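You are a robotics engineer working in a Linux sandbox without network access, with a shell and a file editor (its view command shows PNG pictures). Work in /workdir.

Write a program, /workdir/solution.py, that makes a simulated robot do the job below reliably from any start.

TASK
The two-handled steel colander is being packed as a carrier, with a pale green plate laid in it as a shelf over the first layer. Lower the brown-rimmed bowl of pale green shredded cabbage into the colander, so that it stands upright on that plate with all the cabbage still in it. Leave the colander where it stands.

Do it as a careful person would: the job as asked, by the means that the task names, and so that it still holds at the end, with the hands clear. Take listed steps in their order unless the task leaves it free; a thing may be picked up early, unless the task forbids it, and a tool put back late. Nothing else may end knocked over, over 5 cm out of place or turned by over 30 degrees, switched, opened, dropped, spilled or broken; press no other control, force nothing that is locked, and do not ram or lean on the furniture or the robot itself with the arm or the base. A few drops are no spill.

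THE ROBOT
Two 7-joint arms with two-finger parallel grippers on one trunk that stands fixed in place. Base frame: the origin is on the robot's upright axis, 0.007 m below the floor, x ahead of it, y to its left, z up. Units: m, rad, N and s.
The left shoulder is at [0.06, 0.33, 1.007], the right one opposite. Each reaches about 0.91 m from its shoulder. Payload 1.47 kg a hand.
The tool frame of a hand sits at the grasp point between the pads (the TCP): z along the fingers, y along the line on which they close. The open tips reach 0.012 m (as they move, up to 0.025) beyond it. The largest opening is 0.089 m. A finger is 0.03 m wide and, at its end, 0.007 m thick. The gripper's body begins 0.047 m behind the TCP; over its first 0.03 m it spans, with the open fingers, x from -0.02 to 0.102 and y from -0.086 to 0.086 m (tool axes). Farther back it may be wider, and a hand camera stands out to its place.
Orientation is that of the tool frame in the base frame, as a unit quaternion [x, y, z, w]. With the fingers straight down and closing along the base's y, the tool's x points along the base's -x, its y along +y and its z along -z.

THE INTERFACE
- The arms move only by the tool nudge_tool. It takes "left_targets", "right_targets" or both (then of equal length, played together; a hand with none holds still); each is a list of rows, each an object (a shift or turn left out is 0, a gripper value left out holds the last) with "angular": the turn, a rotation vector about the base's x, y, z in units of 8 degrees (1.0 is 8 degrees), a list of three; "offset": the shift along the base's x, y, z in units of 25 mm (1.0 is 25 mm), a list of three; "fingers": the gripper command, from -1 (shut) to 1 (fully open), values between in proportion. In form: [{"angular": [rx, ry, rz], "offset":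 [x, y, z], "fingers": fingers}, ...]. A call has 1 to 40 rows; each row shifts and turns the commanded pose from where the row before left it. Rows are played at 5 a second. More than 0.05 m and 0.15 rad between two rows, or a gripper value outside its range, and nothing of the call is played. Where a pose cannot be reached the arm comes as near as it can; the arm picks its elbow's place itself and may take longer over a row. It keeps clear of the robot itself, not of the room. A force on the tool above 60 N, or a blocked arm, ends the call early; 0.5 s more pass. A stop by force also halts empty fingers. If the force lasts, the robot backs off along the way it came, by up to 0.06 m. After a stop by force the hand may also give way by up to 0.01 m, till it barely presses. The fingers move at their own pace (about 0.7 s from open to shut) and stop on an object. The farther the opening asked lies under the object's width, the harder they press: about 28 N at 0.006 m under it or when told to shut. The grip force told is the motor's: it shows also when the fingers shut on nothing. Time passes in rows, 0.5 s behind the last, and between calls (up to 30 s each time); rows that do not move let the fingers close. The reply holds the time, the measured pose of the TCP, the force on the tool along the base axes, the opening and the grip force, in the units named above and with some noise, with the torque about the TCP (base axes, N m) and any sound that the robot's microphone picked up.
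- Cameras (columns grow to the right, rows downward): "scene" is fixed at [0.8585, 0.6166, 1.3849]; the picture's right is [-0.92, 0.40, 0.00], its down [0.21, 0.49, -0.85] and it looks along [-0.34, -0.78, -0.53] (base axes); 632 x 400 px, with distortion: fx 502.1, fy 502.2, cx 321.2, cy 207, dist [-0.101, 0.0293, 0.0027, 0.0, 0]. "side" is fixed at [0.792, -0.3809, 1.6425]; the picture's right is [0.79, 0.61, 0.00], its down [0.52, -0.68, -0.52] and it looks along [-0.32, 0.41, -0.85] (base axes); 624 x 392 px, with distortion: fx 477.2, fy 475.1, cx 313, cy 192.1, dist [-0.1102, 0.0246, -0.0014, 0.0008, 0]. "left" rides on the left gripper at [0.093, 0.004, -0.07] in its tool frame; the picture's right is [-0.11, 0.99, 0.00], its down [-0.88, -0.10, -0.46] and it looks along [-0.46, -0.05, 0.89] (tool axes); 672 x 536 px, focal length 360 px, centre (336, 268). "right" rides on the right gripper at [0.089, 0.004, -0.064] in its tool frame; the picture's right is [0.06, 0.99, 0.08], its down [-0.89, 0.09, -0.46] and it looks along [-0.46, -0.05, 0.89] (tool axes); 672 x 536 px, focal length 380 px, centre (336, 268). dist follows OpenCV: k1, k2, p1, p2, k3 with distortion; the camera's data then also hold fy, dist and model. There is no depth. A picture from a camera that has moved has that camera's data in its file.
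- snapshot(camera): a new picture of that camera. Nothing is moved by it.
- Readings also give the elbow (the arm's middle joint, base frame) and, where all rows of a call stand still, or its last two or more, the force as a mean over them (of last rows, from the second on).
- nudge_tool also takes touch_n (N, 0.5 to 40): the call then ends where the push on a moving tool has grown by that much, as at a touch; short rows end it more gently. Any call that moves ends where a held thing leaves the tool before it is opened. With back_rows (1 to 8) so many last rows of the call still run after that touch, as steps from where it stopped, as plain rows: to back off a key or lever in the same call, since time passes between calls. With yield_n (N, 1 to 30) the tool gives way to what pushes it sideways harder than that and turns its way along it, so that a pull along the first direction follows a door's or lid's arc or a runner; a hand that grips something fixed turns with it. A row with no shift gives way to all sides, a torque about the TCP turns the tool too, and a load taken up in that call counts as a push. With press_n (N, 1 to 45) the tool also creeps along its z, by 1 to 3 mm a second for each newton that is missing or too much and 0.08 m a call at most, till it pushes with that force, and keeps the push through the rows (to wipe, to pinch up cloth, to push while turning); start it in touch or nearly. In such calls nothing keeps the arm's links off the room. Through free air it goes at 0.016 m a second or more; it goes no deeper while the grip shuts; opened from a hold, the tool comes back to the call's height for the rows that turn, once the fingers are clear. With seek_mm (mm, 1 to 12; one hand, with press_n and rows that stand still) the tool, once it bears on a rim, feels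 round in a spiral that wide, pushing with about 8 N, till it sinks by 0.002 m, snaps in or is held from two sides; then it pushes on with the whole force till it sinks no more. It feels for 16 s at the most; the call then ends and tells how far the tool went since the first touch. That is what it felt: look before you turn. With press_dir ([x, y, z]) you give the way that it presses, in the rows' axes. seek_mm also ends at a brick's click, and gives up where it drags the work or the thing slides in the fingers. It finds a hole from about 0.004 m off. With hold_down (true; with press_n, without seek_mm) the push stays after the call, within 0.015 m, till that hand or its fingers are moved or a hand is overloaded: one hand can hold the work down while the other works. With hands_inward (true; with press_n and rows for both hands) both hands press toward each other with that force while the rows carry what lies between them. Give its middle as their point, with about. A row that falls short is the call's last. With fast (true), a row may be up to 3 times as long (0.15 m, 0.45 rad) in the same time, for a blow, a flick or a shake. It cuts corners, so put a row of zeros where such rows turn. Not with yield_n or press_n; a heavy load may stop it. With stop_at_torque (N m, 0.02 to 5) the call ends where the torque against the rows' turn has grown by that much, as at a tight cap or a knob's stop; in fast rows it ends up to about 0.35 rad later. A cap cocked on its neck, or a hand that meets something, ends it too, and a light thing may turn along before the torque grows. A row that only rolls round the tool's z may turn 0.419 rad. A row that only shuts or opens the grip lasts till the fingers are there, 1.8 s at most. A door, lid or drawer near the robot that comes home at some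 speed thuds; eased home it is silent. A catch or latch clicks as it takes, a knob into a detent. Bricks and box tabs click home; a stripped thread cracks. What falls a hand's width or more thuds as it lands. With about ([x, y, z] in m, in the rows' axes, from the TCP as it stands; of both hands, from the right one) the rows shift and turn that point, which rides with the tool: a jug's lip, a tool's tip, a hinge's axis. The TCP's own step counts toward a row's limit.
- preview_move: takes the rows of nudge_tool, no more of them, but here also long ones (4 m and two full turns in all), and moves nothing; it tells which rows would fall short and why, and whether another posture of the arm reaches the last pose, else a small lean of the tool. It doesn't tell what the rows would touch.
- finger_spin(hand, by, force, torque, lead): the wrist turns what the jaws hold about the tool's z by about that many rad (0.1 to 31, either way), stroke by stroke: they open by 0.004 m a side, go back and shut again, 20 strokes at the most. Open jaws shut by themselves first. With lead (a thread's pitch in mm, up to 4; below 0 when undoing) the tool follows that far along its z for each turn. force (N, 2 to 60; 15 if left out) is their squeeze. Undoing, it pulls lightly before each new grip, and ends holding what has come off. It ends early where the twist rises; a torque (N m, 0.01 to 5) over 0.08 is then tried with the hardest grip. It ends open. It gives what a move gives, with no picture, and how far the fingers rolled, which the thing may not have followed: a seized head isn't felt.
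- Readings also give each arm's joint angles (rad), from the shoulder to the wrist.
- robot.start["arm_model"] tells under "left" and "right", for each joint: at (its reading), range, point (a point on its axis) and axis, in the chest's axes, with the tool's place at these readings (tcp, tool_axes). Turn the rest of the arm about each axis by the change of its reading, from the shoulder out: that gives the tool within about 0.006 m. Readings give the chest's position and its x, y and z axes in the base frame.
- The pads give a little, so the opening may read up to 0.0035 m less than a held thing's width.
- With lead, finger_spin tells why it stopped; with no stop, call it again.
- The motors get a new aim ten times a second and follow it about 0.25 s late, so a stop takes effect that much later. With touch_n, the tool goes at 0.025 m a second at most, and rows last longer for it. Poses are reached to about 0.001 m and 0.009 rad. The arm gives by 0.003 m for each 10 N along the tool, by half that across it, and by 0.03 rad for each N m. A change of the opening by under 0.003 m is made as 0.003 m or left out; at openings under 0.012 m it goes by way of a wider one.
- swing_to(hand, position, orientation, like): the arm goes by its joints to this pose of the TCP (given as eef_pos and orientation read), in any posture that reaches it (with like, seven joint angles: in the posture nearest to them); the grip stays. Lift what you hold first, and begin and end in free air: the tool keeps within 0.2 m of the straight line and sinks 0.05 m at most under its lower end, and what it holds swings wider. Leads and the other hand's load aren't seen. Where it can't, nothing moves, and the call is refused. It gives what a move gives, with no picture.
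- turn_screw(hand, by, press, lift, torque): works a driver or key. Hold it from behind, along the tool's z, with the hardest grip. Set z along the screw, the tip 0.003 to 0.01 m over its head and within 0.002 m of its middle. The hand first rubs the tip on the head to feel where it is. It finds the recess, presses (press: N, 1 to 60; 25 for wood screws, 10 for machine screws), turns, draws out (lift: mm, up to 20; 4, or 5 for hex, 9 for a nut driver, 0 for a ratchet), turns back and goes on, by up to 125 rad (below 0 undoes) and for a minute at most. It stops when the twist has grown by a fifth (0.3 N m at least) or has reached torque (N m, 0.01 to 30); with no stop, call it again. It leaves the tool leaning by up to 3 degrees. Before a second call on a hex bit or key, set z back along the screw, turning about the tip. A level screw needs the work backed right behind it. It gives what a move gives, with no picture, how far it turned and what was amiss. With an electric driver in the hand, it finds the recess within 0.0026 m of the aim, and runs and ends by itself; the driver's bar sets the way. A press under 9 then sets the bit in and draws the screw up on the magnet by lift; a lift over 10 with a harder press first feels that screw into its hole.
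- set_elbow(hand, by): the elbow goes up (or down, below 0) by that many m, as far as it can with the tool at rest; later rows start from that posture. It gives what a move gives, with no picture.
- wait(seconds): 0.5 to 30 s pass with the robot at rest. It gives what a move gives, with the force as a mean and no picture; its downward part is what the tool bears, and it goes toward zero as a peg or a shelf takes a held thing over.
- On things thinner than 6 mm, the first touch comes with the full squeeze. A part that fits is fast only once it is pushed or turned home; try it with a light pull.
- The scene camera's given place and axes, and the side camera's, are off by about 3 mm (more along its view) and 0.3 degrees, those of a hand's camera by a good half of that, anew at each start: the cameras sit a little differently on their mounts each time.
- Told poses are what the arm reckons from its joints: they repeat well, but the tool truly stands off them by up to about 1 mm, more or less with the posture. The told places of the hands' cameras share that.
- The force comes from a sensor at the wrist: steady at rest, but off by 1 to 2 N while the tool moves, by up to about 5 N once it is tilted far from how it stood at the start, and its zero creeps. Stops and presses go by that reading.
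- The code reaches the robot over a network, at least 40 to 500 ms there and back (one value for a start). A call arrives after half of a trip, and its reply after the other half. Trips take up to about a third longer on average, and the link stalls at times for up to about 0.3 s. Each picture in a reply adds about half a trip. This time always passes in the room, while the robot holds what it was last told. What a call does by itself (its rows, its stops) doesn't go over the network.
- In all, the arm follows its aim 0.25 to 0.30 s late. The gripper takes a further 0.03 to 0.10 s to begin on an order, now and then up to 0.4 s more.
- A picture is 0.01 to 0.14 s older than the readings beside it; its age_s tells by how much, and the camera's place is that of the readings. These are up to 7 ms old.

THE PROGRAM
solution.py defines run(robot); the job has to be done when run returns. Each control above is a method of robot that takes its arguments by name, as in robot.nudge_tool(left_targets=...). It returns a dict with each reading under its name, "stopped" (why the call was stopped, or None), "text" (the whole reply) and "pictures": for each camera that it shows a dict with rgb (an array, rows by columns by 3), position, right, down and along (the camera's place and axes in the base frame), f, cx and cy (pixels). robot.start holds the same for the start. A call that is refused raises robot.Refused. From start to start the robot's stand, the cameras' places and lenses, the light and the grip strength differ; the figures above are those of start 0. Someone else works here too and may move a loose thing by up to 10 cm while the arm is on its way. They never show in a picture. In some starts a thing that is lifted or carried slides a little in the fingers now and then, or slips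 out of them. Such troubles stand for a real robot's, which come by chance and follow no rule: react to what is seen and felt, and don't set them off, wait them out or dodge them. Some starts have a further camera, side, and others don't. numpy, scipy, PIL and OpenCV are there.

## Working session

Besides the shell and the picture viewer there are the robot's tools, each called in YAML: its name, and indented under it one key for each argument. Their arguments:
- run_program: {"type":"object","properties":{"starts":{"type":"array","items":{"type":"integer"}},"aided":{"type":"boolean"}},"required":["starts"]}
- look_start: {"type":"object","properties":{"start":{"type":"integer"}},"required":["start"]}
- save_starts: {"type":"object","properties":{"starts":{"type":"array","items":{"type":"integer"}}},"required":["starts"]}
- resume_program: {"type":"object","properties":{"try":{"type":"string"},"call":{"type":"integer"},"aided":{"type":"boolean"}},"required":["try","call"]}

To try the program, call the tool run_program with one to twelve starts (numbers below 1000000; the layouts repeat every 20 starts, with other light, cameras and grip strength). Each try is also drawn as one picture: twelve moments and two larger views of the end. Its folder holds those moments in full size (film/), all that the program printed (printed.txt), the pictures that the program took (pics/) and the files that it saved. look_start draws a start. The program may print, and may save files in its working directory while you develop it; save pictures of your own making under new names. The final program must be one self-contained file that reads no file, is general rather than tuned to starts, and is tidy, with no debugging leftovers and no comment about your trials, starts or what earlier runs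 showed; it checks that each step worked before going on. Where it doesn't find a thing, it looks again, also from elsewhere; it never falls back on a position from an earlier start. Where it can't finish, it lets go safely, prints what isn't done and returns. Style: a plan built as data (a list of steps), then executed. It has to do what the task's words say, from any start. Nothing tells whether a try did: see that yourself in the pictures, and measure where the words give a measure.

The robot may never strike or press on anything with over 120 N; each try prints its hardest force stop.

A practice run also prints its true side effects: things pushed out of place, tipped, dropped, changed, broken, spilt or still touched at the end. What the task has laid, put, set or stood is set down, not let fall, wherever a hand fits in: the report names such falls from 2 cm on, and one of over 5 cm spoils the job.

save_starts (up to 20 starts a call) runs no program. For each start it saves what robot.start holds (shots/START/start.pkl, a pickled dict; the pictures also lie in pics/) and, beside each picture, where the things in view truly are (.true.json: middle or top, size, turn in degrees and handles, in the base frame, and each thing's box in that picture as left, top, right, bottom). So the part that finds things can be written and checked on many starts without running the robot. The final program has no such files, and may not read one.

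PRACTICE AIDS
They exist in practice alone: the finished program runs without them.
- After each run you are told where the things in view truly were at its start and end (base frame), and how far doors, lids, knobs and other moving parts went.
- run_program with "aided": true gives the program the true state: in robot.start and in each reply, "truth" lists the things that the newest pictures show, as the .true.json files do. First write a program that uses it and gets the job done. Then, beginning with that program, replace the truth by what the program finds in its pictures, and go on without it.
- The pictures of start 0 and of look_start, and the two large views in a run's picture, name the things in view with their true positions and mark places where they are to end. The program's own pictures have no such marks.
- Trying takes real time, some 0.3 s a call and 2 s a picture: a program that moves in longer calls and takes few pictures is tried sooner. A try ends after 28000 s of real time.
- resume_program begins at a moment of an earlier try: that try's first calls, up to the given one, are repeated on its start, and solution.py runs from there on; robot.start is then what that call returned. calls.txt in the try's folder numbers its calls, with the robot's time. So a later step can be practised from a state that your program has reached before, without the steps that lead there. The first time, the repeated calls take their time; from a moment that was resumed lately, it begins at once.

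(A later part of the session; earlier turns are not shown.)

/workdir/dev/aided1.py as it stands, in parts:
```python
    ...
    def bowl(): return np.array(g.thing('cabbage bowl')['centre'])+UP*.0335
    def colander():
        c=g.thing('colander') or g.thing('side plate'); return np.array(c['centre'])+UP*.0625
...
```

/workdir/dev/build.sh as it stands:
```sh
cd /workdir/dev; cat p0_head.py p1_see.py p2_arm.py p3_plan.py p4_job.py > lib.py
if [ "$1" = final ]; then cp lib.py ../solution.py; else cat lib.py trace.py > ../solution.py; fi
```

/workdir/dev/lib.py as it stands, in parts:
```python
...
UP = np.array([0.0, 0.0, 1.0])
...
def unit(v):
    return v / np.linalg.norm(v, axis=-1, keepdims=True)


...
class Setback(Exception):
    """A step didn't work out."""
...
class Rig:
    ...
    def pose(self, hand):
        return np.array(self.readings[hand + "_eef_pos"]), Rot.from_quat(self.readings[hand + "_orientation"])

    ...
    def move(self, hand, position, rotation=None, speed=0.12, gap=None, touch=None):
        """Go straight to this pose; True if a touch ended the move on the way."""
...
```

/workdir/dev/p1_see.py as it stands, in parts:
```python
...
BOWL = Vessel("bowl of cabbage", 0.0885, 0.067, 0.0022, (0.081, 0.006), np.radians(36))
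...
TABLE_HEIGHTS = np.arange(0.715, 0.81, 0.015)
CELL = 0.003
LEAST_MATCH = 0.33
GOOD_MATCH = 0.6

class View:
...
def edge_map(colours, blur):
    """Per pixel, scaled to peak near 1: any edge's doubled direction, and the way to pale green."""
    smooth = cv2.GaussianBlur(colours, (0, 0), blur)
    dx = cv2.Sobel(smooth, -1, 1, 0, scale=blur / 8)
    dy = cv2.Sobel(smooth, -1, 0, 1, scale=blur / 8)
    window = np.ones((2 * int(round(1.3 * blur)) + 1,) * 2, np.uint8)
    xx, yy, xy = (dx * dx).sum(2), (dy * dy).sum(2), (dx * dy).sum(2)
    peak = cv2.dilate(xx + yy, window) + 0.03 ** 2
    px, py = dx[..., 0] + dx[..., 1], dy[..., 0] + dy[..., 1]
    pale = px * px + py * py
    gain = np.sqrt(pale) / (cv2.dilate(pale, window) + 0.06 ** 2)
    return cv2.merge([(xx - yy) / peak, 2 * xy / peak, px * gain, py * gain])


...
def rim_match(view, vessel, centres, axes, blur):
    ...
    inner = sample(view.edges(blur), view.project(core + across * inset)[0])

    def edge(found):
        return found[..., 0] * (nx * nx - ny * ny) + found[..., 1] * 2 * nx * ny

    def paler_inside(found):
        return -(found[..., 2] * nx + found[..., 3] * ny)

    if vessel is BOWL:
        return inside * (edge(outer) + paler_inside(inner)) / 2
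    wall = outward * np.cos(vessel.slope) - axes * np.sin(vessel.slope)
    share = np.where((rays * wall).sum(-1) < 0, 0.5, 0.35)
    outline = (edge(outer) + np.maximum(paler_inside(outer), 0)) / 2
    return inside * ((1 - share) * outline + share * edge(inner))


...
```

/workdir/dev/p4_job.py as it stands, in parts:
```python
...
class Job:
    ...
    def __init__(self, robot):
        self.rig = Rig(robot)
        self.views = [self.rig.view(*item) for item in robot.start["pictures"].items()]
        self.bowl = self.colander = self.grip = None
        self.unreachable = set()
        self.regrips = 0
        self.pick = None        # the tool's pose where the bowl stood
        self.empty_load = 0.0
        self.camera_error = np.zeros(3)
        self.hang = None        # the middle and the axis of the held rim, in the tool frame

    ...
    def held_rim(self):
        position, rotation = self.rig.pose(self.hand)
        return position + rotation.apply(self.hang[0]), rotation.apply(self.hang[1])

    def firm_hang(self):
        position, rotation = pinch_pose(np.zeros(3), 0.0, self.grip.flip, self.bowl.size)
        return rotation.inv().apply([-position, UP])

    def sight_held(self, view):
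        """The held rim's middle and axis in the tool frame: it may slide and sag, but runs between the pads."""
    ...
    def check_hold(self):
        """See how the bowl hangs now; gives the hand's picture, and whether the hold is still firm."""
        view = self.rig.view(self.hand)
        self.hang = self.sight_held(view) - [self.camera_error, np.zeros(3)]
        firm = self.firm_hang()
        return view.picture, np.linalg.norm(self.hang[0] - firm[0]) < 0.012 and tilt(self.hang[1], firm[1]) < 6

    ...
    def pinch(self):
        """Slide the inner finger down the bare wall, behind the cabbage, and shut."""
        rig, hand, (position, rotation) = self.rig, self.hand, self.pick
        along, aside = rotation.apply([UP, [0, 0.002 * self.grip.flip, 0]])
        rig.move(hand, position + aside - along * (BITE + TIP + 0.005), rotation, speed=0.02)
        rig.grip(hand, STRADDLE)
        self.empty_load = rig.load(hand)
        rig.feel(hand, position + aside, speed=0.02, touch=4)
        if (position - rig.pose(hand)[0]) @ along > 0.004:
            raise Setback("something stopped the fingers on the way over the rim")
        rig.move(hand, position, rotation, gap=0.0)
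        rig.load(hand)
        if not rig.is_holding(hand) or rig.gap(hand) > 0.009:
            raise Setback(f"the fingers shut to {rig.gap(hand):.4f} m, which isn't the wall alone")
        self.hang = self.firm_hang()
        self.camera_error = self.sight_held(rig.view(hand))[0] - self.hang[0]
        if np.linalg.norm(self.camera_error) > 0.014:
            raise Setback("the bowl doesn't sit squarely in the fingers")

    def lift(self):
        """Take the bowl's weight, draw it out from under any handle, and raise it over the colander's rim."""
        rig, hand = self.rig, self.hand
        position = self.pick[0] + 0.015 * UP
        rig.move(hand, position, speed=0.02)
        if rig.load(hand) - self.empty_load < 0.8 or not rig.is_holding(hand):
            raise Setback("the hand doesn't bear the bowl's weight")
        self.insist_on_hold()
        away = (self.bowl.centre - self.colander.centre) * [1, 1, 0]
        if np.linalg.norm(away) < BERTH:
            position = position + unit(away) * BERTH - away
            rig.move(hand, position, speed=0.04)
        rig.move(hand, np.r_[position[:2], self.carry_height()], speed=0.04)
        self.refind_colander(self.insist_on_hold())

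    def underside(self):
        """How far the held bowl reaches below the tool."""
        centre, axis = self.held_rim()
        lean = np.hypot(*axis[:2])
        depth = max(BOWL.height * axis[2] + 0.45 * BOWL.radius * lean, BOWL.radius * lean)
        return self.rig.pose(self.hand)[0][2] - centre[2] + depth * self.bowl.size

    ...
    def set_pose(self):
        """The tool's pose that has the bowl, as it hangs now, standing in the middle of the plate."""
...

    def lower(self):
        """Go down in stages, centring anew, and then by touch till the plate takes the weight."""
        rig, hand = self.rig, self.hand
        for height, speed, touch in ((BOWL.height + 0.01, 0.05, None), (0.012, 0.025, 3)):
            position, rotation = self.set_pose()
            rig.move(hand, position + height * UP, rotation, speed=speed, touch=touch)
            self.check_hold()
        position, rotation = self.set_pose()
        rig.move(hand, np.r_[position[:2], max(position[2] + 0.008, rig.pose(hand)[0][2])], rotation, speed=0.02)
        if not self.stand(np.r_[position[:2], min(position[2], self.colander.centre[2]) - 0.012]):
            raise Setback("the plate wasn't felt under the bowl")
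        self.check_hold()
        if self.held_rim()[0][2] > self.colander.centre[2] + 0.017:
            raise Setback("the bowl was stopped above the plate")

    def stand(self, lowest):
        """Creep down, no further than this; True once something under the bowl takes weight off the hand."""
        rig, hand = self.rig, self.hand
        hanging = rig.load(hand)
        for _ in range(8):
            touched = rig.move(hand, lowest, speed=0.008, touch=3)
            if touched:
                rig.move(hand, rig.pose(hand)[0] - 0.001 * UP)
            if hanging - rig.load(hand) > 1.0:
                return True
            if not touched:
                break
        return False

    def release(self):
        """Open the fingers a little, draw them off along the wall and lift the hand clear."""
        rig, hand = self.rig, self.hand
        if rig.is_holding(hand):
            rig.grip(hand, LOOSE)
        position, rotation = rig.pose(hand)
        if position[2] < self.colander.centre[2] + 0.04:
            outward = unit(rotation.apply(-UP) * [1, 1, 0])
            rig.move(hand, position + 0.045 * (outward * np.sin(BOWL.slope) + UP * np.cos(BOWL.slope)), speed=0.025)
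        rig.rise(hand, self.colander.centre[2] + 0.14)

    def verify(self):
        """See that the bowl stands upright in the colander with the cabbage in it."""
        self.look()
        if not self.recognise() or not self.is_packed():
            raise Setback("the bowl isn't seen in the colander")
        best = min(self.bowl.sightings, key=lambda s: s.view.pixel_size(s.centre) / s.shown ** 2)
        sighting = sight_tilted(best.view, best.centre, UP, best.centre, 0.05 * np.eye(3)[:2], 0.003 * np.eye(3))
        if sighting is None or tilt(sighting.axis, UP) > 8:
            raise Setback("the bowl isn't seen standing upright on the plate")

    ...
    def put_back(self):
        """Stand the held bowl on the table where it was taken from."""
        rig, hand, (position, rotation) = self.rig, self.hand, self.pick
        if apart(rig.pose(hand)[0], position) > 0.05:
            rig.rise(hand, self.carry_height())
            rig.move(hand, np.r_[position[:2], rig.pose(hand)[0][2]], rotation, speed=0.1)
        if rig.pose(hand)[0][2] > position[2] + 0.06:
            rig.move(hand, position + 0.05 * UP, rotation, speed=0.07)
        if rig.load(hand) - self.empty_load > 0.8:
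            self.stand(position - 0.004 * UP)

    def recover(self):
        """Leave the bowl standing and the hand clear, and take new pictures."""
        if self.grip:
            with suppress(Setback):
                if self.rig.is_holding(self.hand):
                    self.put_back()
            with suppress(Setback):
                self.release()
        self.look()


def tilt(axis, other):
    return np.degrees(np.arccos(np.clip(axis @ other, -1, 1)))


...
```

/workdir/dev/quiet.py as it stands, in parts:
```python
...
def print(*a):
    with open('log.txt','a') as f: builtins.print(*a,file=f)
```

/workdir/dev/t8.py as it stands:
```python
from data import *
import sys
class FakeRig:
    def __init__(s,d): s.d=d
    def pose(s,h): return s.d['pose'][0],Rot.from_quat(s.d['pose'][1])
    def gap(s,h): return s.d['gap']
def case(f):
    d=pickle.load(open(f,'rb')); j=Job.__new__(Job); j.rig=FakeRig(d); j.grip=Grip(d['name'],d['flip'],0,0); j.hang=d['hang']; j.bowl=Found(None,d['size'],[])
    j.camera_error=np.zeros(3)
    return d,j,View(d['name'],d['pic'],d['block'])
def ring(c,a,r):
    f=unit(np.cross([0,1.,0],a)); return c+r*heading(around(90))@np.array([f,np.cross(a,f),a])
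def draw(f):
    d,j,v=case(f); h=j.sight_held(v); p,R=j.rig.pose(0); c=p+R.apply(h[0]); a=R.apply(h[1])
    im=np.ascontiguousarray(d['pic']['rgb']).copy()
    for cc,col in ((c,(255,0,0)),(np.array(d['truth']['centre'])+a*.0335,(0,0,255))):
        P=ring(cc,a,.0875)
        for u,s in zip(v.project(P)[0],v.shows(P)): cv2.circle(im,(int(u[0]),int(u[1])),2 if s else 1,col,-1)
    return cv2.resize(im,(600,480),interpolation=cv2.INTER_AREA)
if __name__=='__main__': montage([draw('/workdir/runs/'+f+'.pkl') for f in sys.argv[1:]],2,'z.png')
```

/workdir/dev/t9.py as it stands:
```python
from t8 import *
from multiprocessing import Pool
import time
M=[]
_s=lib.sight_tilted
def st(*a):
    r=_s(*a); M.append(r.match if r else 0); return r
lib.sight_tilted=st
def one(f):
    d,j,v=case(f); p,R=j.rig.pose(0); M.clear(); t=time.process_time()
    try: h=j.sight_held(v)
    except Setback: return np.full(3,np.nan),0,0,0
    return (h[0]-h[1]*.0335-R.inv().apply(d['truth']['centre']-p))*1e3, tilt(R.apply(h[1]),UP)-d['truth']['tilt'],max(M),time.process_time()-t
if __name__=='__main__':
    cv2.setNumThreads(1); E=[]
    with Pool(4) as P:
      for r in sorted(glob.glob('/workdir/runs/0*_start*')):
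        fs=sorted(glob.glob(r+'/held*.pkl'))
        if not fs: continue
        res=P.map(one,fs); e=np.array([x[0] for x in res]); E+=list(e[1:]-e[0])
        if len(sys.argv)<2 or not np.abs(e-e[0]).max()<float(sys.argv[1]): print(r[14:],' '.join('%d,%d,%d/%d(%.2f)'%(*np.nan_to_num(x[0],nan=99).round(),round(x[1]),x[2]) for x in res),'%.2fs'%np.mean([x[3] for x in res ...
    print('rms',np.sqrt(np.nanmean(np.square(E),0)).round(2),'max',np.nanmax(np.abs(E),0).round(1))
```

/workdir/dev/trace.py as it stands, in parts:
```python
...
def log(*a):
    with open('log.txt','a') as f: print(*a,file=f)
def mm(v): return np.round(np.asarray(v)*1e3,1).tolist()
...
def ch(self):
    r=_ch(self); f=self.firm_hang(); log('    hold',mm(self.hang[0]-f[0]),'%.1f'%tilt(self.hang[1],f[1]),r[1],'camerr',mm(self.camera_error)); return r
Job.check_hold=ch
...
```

```bash
cd /workdir/dev && cp p1_see.py p1_old.txt && python3 - <<'E'
s=open('p1_see.py').read()
old=s[s.index("    if vessel is BOWL:\n        return inside * (edge(outer)"):s.index("    outline = (edge(outer)")]
new='''    from_outside = (unit(rays) * (outward * np.cos(vessel.slope) - axes * np.sin(vessel.slope))).sum(-1) < 0
    if vessel is BOWL:
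        return inside * (np.where(from_outside, edge(inner), edge(outer)) + paler_inside(inner)) / 2
    share = np.where(from_outside, 0.5, 0.35)
'''
open('p1_see.py','w').write(s.replace(old,new))
E
sh build.sh; python3 t9.py; cat t4.py; cat t5.py
```

```text
011_start16 -3,-2,1/1(0.63) -3,0,2/0(0.70) -2,-2,1/0(0.71) -1,-2,0/0(0.70) -1,-1,1/-1(0.71) 0,-2,0/0(0.67) -1,-1,0/0(0.75) 0.19s
011_start20 -3,-1,0/0(0.63) -3,-3,5/1(0.62) -3,0,0/0(0.62) -3,0,-1/0(0.66) -3,0,-1/0(0.68) -2,1,-3/1(0.71) -3,0,-1/0(0.73) 0.20s
011_start21 0,0,3/1(0.72) 0,1,2/0(0.70) 0,2,1/0(0.70) -1,1,2/0(0.76) 0,1,2/0(0.75) 0,1,2/0(0.74) 0,1,1/0(0.74) 0.19s
011_start22 -2,1,0/1(0.67) -2,0,0/1(0.69) -1,1,0/0(0.65) -2,0,1/-1(0.70) -1,0,1/0(0.68) -2,-2,4/-1(0.74) -2,1,0/-1(0.75) 0.19s
011_start25 -4,3,9/2(0.62) -6,3,10/2(0.58) -1,-4,0/0(0.62) -3,-2,4/1(0.59) -3,-2,2/1(0.59) -3,-3,2/1(0.61) -4,-2,1/0(0.57) -4,-2,2/-1(0.57) -4,-3,3/-1(0.55) -6,-2,4/-1(0.55) 0.53s
011_start31 -1,-3,-2/0(0.70) -1,-3,-2/0(0.71) -2,-2,-1/0(0.68) -1,-2,-1/-1(0.72) -1,-2,0/0(0.73) -1,-2,0/-1(0.77) -2,-2,-1/0(0.81) 0.20s
011_start37 -3,0,2/1(0.70) -3,0,2/1(0.73) -4,1,1/0(0.70) -3,0,2/0(0.71) -4,0,1/-1(0.69) -4,0,2/0(0.76) -4,0,2/0(0.77) 0.19s
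011_start47 -2,2,1/0(0.78) -2,2,1/0(0.78) -2,1,0/0(0.74) -3,2,3/0(0.68) -2,1,1/0(0.71) -3,2,2/0(0.73) -2,2,1/0(0.81) 0.19s
rms [1.   2.33 3.11] max [2.9 7.1 8.9]
from data import *
from multiprocessing import Pool
import sys
cv2.setNumThreads(1)
real=lib.is_convincing
def one(s):
    V,B,C,yaw=start_case(s); out=[]
    for names in (('scene','left','right'),('side',)):
      for ves,X in((BOWL,B),(COLANDER,C)):
        def spy(f,v):
            ev=sum((s.match-LEAST_MATCH)*s.shown for s in f.sightings); true=apart(f.centre,X)<.04
            hb=np.degrees(wrap(2*(handle_bearing(f)-np.radians(yaw)))/2) if true and v is COLANDER and yaw is not None else 0
            out.append((s,len(names),v is BOWL,true,real(f,v),ev,f.size,max(cabbage_share(s.view,s.centre) for s in f.sightings),hb,*((f.centre-X)*1e3))); return False
        lib.is_convincing=spy
        locate([V[n] for n in names],ves)
    return out
if __name__=='__main__':
    R=np.array(sum(Pool(2).map(one,range(int(sys.argv[1]),int(sys.argv[2]))),[]),float); np.set_printoptions(precision=2,suppress=True,linewidth=200)
    for n in (3,1):
      for b in (1,0):
        r=R[(R[:,1]==n)&(R[:,2]==b)]; t=r[r[:,3]==1]; f=r[r[:,3]==0]
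        print(n,'bowl' if b else 'col','true',len(t),'acc',t[:,4].sum(),'ev',np.percentile(t[:,5],[0,10,50]),'cab',np.percentile(t[:,7],[0,10]),'hb',np.sort(abs(t[:,8]))[-3:],'err',t[:,9:].mean(0),t[:,9:].std(0),abs(t[:,9:]).max(0))
        print('   false',len(f),'acc',f[:,4].sum(),'ev',np.sort(f[:,5])[-3:],'cab',np.sort(f[:,7])[-3:]); print(f[f[:,4]==1][:6])
from data import *
rows=[];ims=[]
for s in range(60):
    V,B,C,yaw=start_case(s); _,T=load(s)
    for nm in ('cabbage bowl','rice paper bowl','steel plate'):
        if nm not in T: continue
        X=np.array(T[nm][0]['centre']); X[2]=T[nm][0]['foot_top_z'][1]
        for n,v in V.items():
            if v.shows(X+.088*heading(around(72))).mean()<.3: continue
            grid = level_grid(X[0] + np.array([-0.075, 0.075]), X[1] + np.array([-0.075, 0.075]), X[2] - 0.01)
            m=np.linalg.norm((grid - X)[..., :2], axis=-1) < 0.044; sh=v.shows(grid[m])
            if sh.sum()==0: continue
            col=plan_view(v,grid)[0]; light=cv2.GaussianBlur(col[...,0],(0,0),.4); rough=np.clip(np.abs(light - cv2.medianBlur(light, 5))/.025-.4,0,1)
            c=cabbage_share(v,X); rows.append((nm,s,n,c,v.pixel_size(X)*1e3,sh.mean(),rough[m][sh].mean(),*col[m][sh].mean(0)))
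            if (nm=='cabbage bowl' and c<.62) or (nm=='rice paper bowl' and c>.5):
                im=crop(v.picture,X,.12,200); cv2.putText(im,f'{s}{n} {c:.2f}',(2,14),0,.5,(255,0,0),1); ims.append(im)
np.set_printoptions(precision=2,suppress=True,linewidth=200)
for nm in ('cabbage bowl','rice paper bowl','steel plate'):
  for lo,hi in((0,1.7),(1.7,9)):
    a=np.array([r[3:] for r in rows if r[0]==nm and lo<r[4]<=hi and r[5]>.5]); print(nm,lo,len(a),*[np.percentile(a[:,k],[0,5,50,95,100]) for k in (0,3,5,6)])
montage(ims[:21],7,'z.png')
```

```bash
cd /workdir/dev && cp p1_see.py p1_b.txt; for w in "1,1,0" "0.6,1,0.8" "0.8,1.2,0.5"; do python3 - "$w" <<'E'
import sys
s=open('p1_b.txt').read()
s=s.replace("px, py = dx[..., 0] + dx[..., 1], dy[..., 0] + dy[..., 1]","px, py = dx @ np.float32([%s]), dy @ np.float32([%s])"%(sys.argv[1],sys.argv[1]))
open('p1_see.py','w').write(s)
E
sh build.sh; echo "## $w"; python3 t9.py 4; python3 t4.py 0 40 | grep -A1 " bowl " | grep -v '^--'; done
```

```text
## 1,1,0
011_start20 -3,-1,0/0(0.63) -3,-3,5/1(0.62) -3,0,0/0(0.62) -3,0,-1/0(0.66) -3,0,-1/0(0.68) -2,1,-3/1(0.71) -3,0,-1/0(0.73) 0.21s
011_start25 -4,3,9/2(0.62) -6,3,10/2(0.58) -1,-4,0/0(0.62) -3,-2,4/1(0.59) -3,-2,2/1(0.59) -3,-3,2/1(0.61) -4,-2,1/0(0.57) -4,-2,2/-1(0.57) -4,-3,3/-1(0.55) -6,-2,4/-1(0.55) 0.56s
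rms [1.   2.33 3.11] max [2.9 7.1 8.9]
3 bowl true 101 acc 101.0 ev [0.17 0.38 0.85] cab [0.97 1.  ] hb [0. 0. 0.] err [ 1.54 -0.96 -2.03] [3.46 3.71 4.42] [24.16 21.37 28.61]
   false 9 acc 0.0 ev [0.51 0.52 0.61] cab [0.64 0.68 0.74]
1 bowl true 107 acc 102.0 ev [0.26 0.31 0.36] cab [0.65 0.87] hb [0. 0. 0.] err [0.35 0.16 0.15] [4.79 4.68 6.23] [19.27 16.68 22.57]
   false 6 acc 2.0 ev [0.2  0.25 0.34] cab [0.72 0.73 0.99]
## 0.6,1,0.8
011_start25 -4,3,9/2(0.64) -4,2,8/2(0.65) -1,-4,2/0(0.64) -3,-3,2/0(0.63) -2,-3,1/0(0.61) -3,-3,2/0(0.63) -3,-3,1/0(0.61) -3,-2,1/0(0.60) -4,-3,2/-1(0.60) -4,-2,3/-1(0.61) 0.28s
rms [1.03 2.35 3.22] max [3.  6.2 8.5]
3 bowl true 108 acc 108.0 ev [0.15 0.38 0.83] cab [0.72 1.  ] hb [0. 0. 0.] err [ 1.83 -0.94 -1.76] [3.48 3.97 4.44] [25.33 22.11 29.3 ]
   false 9 acc 0.0 ev [0.53 0.55 0.65] cab [0.57 0.58 0.64]
1 bowl true 114 acc 108.0 ev [0.27 0.33 0.39] cab [0.64 0.87] hb [0. 0. 0.] err [1.71 0.6  1.81] [4.74 4.36 5.43] [15.94 14.27 14.99]
   false 4 acc 2.0 ev [0.14 0.19 0.26] cab [0.33 0.72 1.  ]
## 0.8,1.2,0.5
011_start20 -3,0,-1/0(0.65) -3,-3,5/1(0.64) -3,0,0/0(0.64) -3,0,-1/0(0.67) -3,0,-1/0(0.69) -2,0,-2/0(0.72) -3,0,-1/0(0.73) 0.21s
011_start25 -4,3,9/2(0.64) -4,2,8/2(0.65) -1,-4,0/0(0.63) -3,-3,2/0(0.62) -2,-3,1/0(0.61) -3,-3,2/0(0.63) -4,-3,1/0(0.59) -4,-2,2/0(0.59) -4,-3,2/-1(0.58) -7,1,8/-1(0.58) 0.44s
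rms [1.06 2.39 3.27] max [3.  7.2 9.3]
3 bowl true 105 acc 105.0 ev [0.19 0.39 0.87] cab [0.72 0.99] hb [0. 0. 0.] err [ 1.34 -0.8  -1.61] [2.96 4.03 4.64] [24.63 21.74 28.96]
   false 9 acc 0.0 ev [0.52 0.56 0.64] cab [0.57 0.64 0.69]
1 bowl true 109 acc 104.0 ev [0.25 0.32 0.38] cab [0.65 0.87] hb [0. 0. 0.] err [1.06 0.36 1.1 ] [5.02 4.83 6.07] [19.11 16.11 17.78]
   false 4 acc 1.0 ev [0.15 0.26 0.36] cab [0.31 0.32 0.73]
```

```bash
cd /workdir && sed -n '/STEP lift/,/STEP bring/p' runs/011_start25/log.txt | grep -v -E "tilted|see |HELD" | cut -c1-170 | head -22
```

```text
STEP lift the bowl
  nudge r 41.2 [0.2631, 0.0186, 0.8238] F [-0.1, 0.1, -4.3] M0.27 0.0056 21.2 [0.303, -0.051, 0.8] 1
  wait r 42.6 [0.2632, 0.0186, 0.8238] F [-0.2, 0.1, -4.2] M0.26 0.0056 21.6 [0.304, -0.051, 0.8] 0
    hold [-0.0, 0.3, -1.2] 1.6 True camerr [-3.5, 3.0, 5.3]
  nudge r 45.9 [0.294, -0.0337, 0.8447] F [0.8, -0.2, -1.6] M0.20 0.0048 21.3 [0.336, -0.109, 0.818] 4
  nudge r 48.7 [0.2933, -0.033, 0.9819] F [-0.1, 0.1, -4.2] M0.26 0.0088 22.0 [0.326, -0.103, 0.91] 22
    hold [-5.9, -27.4, 39.9] 21.4 False camerr [-3.5, 3.0, 5.3]
SETBACK the bowl has slid in the fingers
  nudge r 52.5 [0.2633, 0.0196, 0.8595] F [-0.5, 0.4, -2.0] M0.09 0.0061 21.7 [0.3, -0.058, 0.793] 15
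  wait r 53.8 [0.2634, 0.0192, 0.8593] F [-0.3, 0.4, -1.9] M0.12 0.0061 21.6 [0.3, -0.059, 0.793] 15
  wait r 55.1 [0.2634, 0.0192, 0.8593] F [-0.3, 0.3, -2.1] M0.11 0.0061 21.7 [0.3, -0.059, 0.793] 15
  nudge r 59.7 [0.2643, 0.0185, 0.8325] F [-0.2, -0.2, 0.9] M0.06 0.0048 20.4 [0.312, -0.066, 0.785] 0 TOUCH
  nudge r 60.7 [0.2638, 0.0196, 0.8323] F [0.9, 0.0, 1.9] M0.11 0.0048 20.5 [0.312, -0.064, 0.785] 0
  wait r 62.0 [0.2634, 0.0196, 0.8322] F [0.9, 0.7, 2.2] M0.10 0.0048 19.8 [0.312, -0.064, 0.785] 0
  nudge r 63.6 [0.2633, 0.0194, 0.8323] F [0.0, 0.0, -0.3] M0.03 0.016 0.1 [0.312, -0.065, 0.785] 0
  nudge r 66.2 [0.2506, 0.0425, 0.867] F [-0.2, 0.1, -0.4] M0.06 0.016 0.0 [0.312, -0.065, 0.785] 0
  nudge r 68.4 [0.2501, 0.0421, 1.0179] F [-0.2, 0.3, -0.3] M0.08 0.016 0.0 [0.312, -0.065, 0.785] 0
STEP find the bowl of cabbage and the colander
STEP bring the hands to their places
STEP lift the bowl
  nudge r 103.1 [0.2547, -0.008, 0.8256] F [-0.1, 0.0, -4.3] M0.29 0.0056 21.1 [0.313, -0.065, 0.8] 0
  wait r 104.3 [0.2547, -0.0081, 0.8254] F [-0.1, 0.0, -4.4] M0.28 0.0056 21.0 [0.313, -0.065, 0.8] 0
```

```bash
cd /workdir/dev && python3 - <<'E'
s=open('p1_b.txt').read()
s=s.replace("px, py = dx[..., 0] + dx[..., 1], dy[..., 0] + dy[..., 1]","px, py = dx @ PALE_GREEN, dy @ PALE_GREEN")
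s=s.replace("CELL = 0.003\n","CELL = 0.003\nPALE_GREEN = np.float32([0.6, 1.0, 0.8])        # the way from the brown rim's colour to that inside it\n")
s=s.replace("(unit(rays) * (outward","(rays * (outward")
open('p1_see.py','w').write(s)
s=open('p4_job.py').read()
s=s.replace("        self.camera_error = np.zeros(3)\n","")
s=s.replace("self.hang = self.sight_held(view) - [self.camera_error, np.zeros(3)]","self.hang = self.sight_held(view)")
s=s.replace("< 0.012 and tilt(self.hang[1], firm[1]) < 6","< 0.015 and tilt(self.hang[1], firm[1]) < 7")
a=s.index("        self.hang = self.firm_hang()\n        self.camera_error"); b=s.index("    def lift(self):")
s=s[:a]+"\n"+s[b:]
s=s.replace("""        rig.move(hand, position, rotation, gap=0.0)
""","""        self.hang = self.firm_hang()
        rig.move(hand, position, rotation, gap=0.0)
""")
a=s.index("    def lower(self):"); b=s.index("    def release(self):")
s=s[:a]+'''    def lower(self):
        """Go down into the colander, centre the bowl anew and stand it on the plate."""
        position, rotation = self.set_pose()
        self.rig.move(self.hand, position + 0.03 * UP, rotation, speed=0.05)
        self.check_hold()
        position, rotation = self.set_pose()
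        self.rig.move(self.hand, position + 0.01 * UP, rotation, speed=0.025, touch=4)
        self.stand(self.colander.centre[2])

    def stand(self, level):
        """Creep down till the bowl is borne from below and stands flat, with its rim at about this level."""
        rig, hand = self.rig, self.hand
        lowest = np.r_[rig.pose(hand)[0][:2], level - 0.014]
        hanging = rig.load(hand)
        for _ in range(10):
            touched = rig.move(hand, lowest, speed=0.008, touch=3)
            if touched:
                rig.move(hand, rig.pose(hand)[0] - 0.001 * UP)
            load = rig.load(hand)
            if load < max(hanging - 1.0, self.empty_load + 0.5):
                self.check_hold()
                centre, axis = self.held_rim()
                if tilt(axis, UP) < 7 and centre[2] < level + 0.017:
                    return
            if not touched or load < self.empty_load - 3:
                break
        raise Setback("the bowl doesn't come to stand flat")

'''+s[b:]
a=s.index("        if rig.pose(hand)[0][2] > position[2] + 0.06:"); b=s.index("    def recover(self):")
s=s[:a]+'''        low = self.bowl.centre[2] - BOWL.height + self.underside() + 0.015
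        if rig.pose(hand)[0][2] > low + 0.01:
            rig.move(hand, np.r_[position[:2], low], rotation, speed=0.06)
        if rig.load(hand) - self.empty_load > 0.8:
            self.stand(self.bowl.centre[2])

'''+s[b:]
s=s.replace("0.05 * np.eye(3)[:2], 0.003 * np.eye(3))","0.17 * np.eye(3)[:2], 0.006 * np.eye(3))")
open('p4_job.py','w').write(s)
t=open('trace.py').read()
t=t.replace(",'camerr',mm(self.camera_error))",")")
open('trace.py','w').write(t)
E
cat > brief.py <<'E'
import sys,re,glob,json
import numpy as np
for d in sys.argv[1:]:
    L=open(d+'/log.txt').read().split('\n')
    g=lambda k:[l.strip()[len(k):].strip() for l in L if l.strip().startswith(k)]
    he=[np.linalg.norm(eval(x)) for x in g('HELDERR')]
    holds=['%d/%d'%(np.linalg.norm(eval(x[:x.index(']')+1])),float(x[x.index(']')+1:].split()[0])) for x in g('hold ')]
    F=max(np.linalg.norm(eval(m)) for m in re.findall(r' F (\[.*?\])','\n'.join(L)))
    cams=len(set(f.split('_')[-1] for f in glob.glob(d+'/pics/*.png')+glob.glob(d+'/pics/*.jpg')))
    print(d.split('/')[-1],'cams',cams,g('GRIP'),'felt',g('FELT'),'holds',' '.join(holds),'helderr %.0f'%max(he or [0]),'Fmax %.0f'%F,'end',(g('tilted') or [''])[-1][-22:],[x[:150] for x in g('SETBACK')+g('REFUSED')] or '')
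E
sh build.sh; python3 -c "import lib"; rm p1_old.txt p1_b.txt
```

```text
(no output)
```

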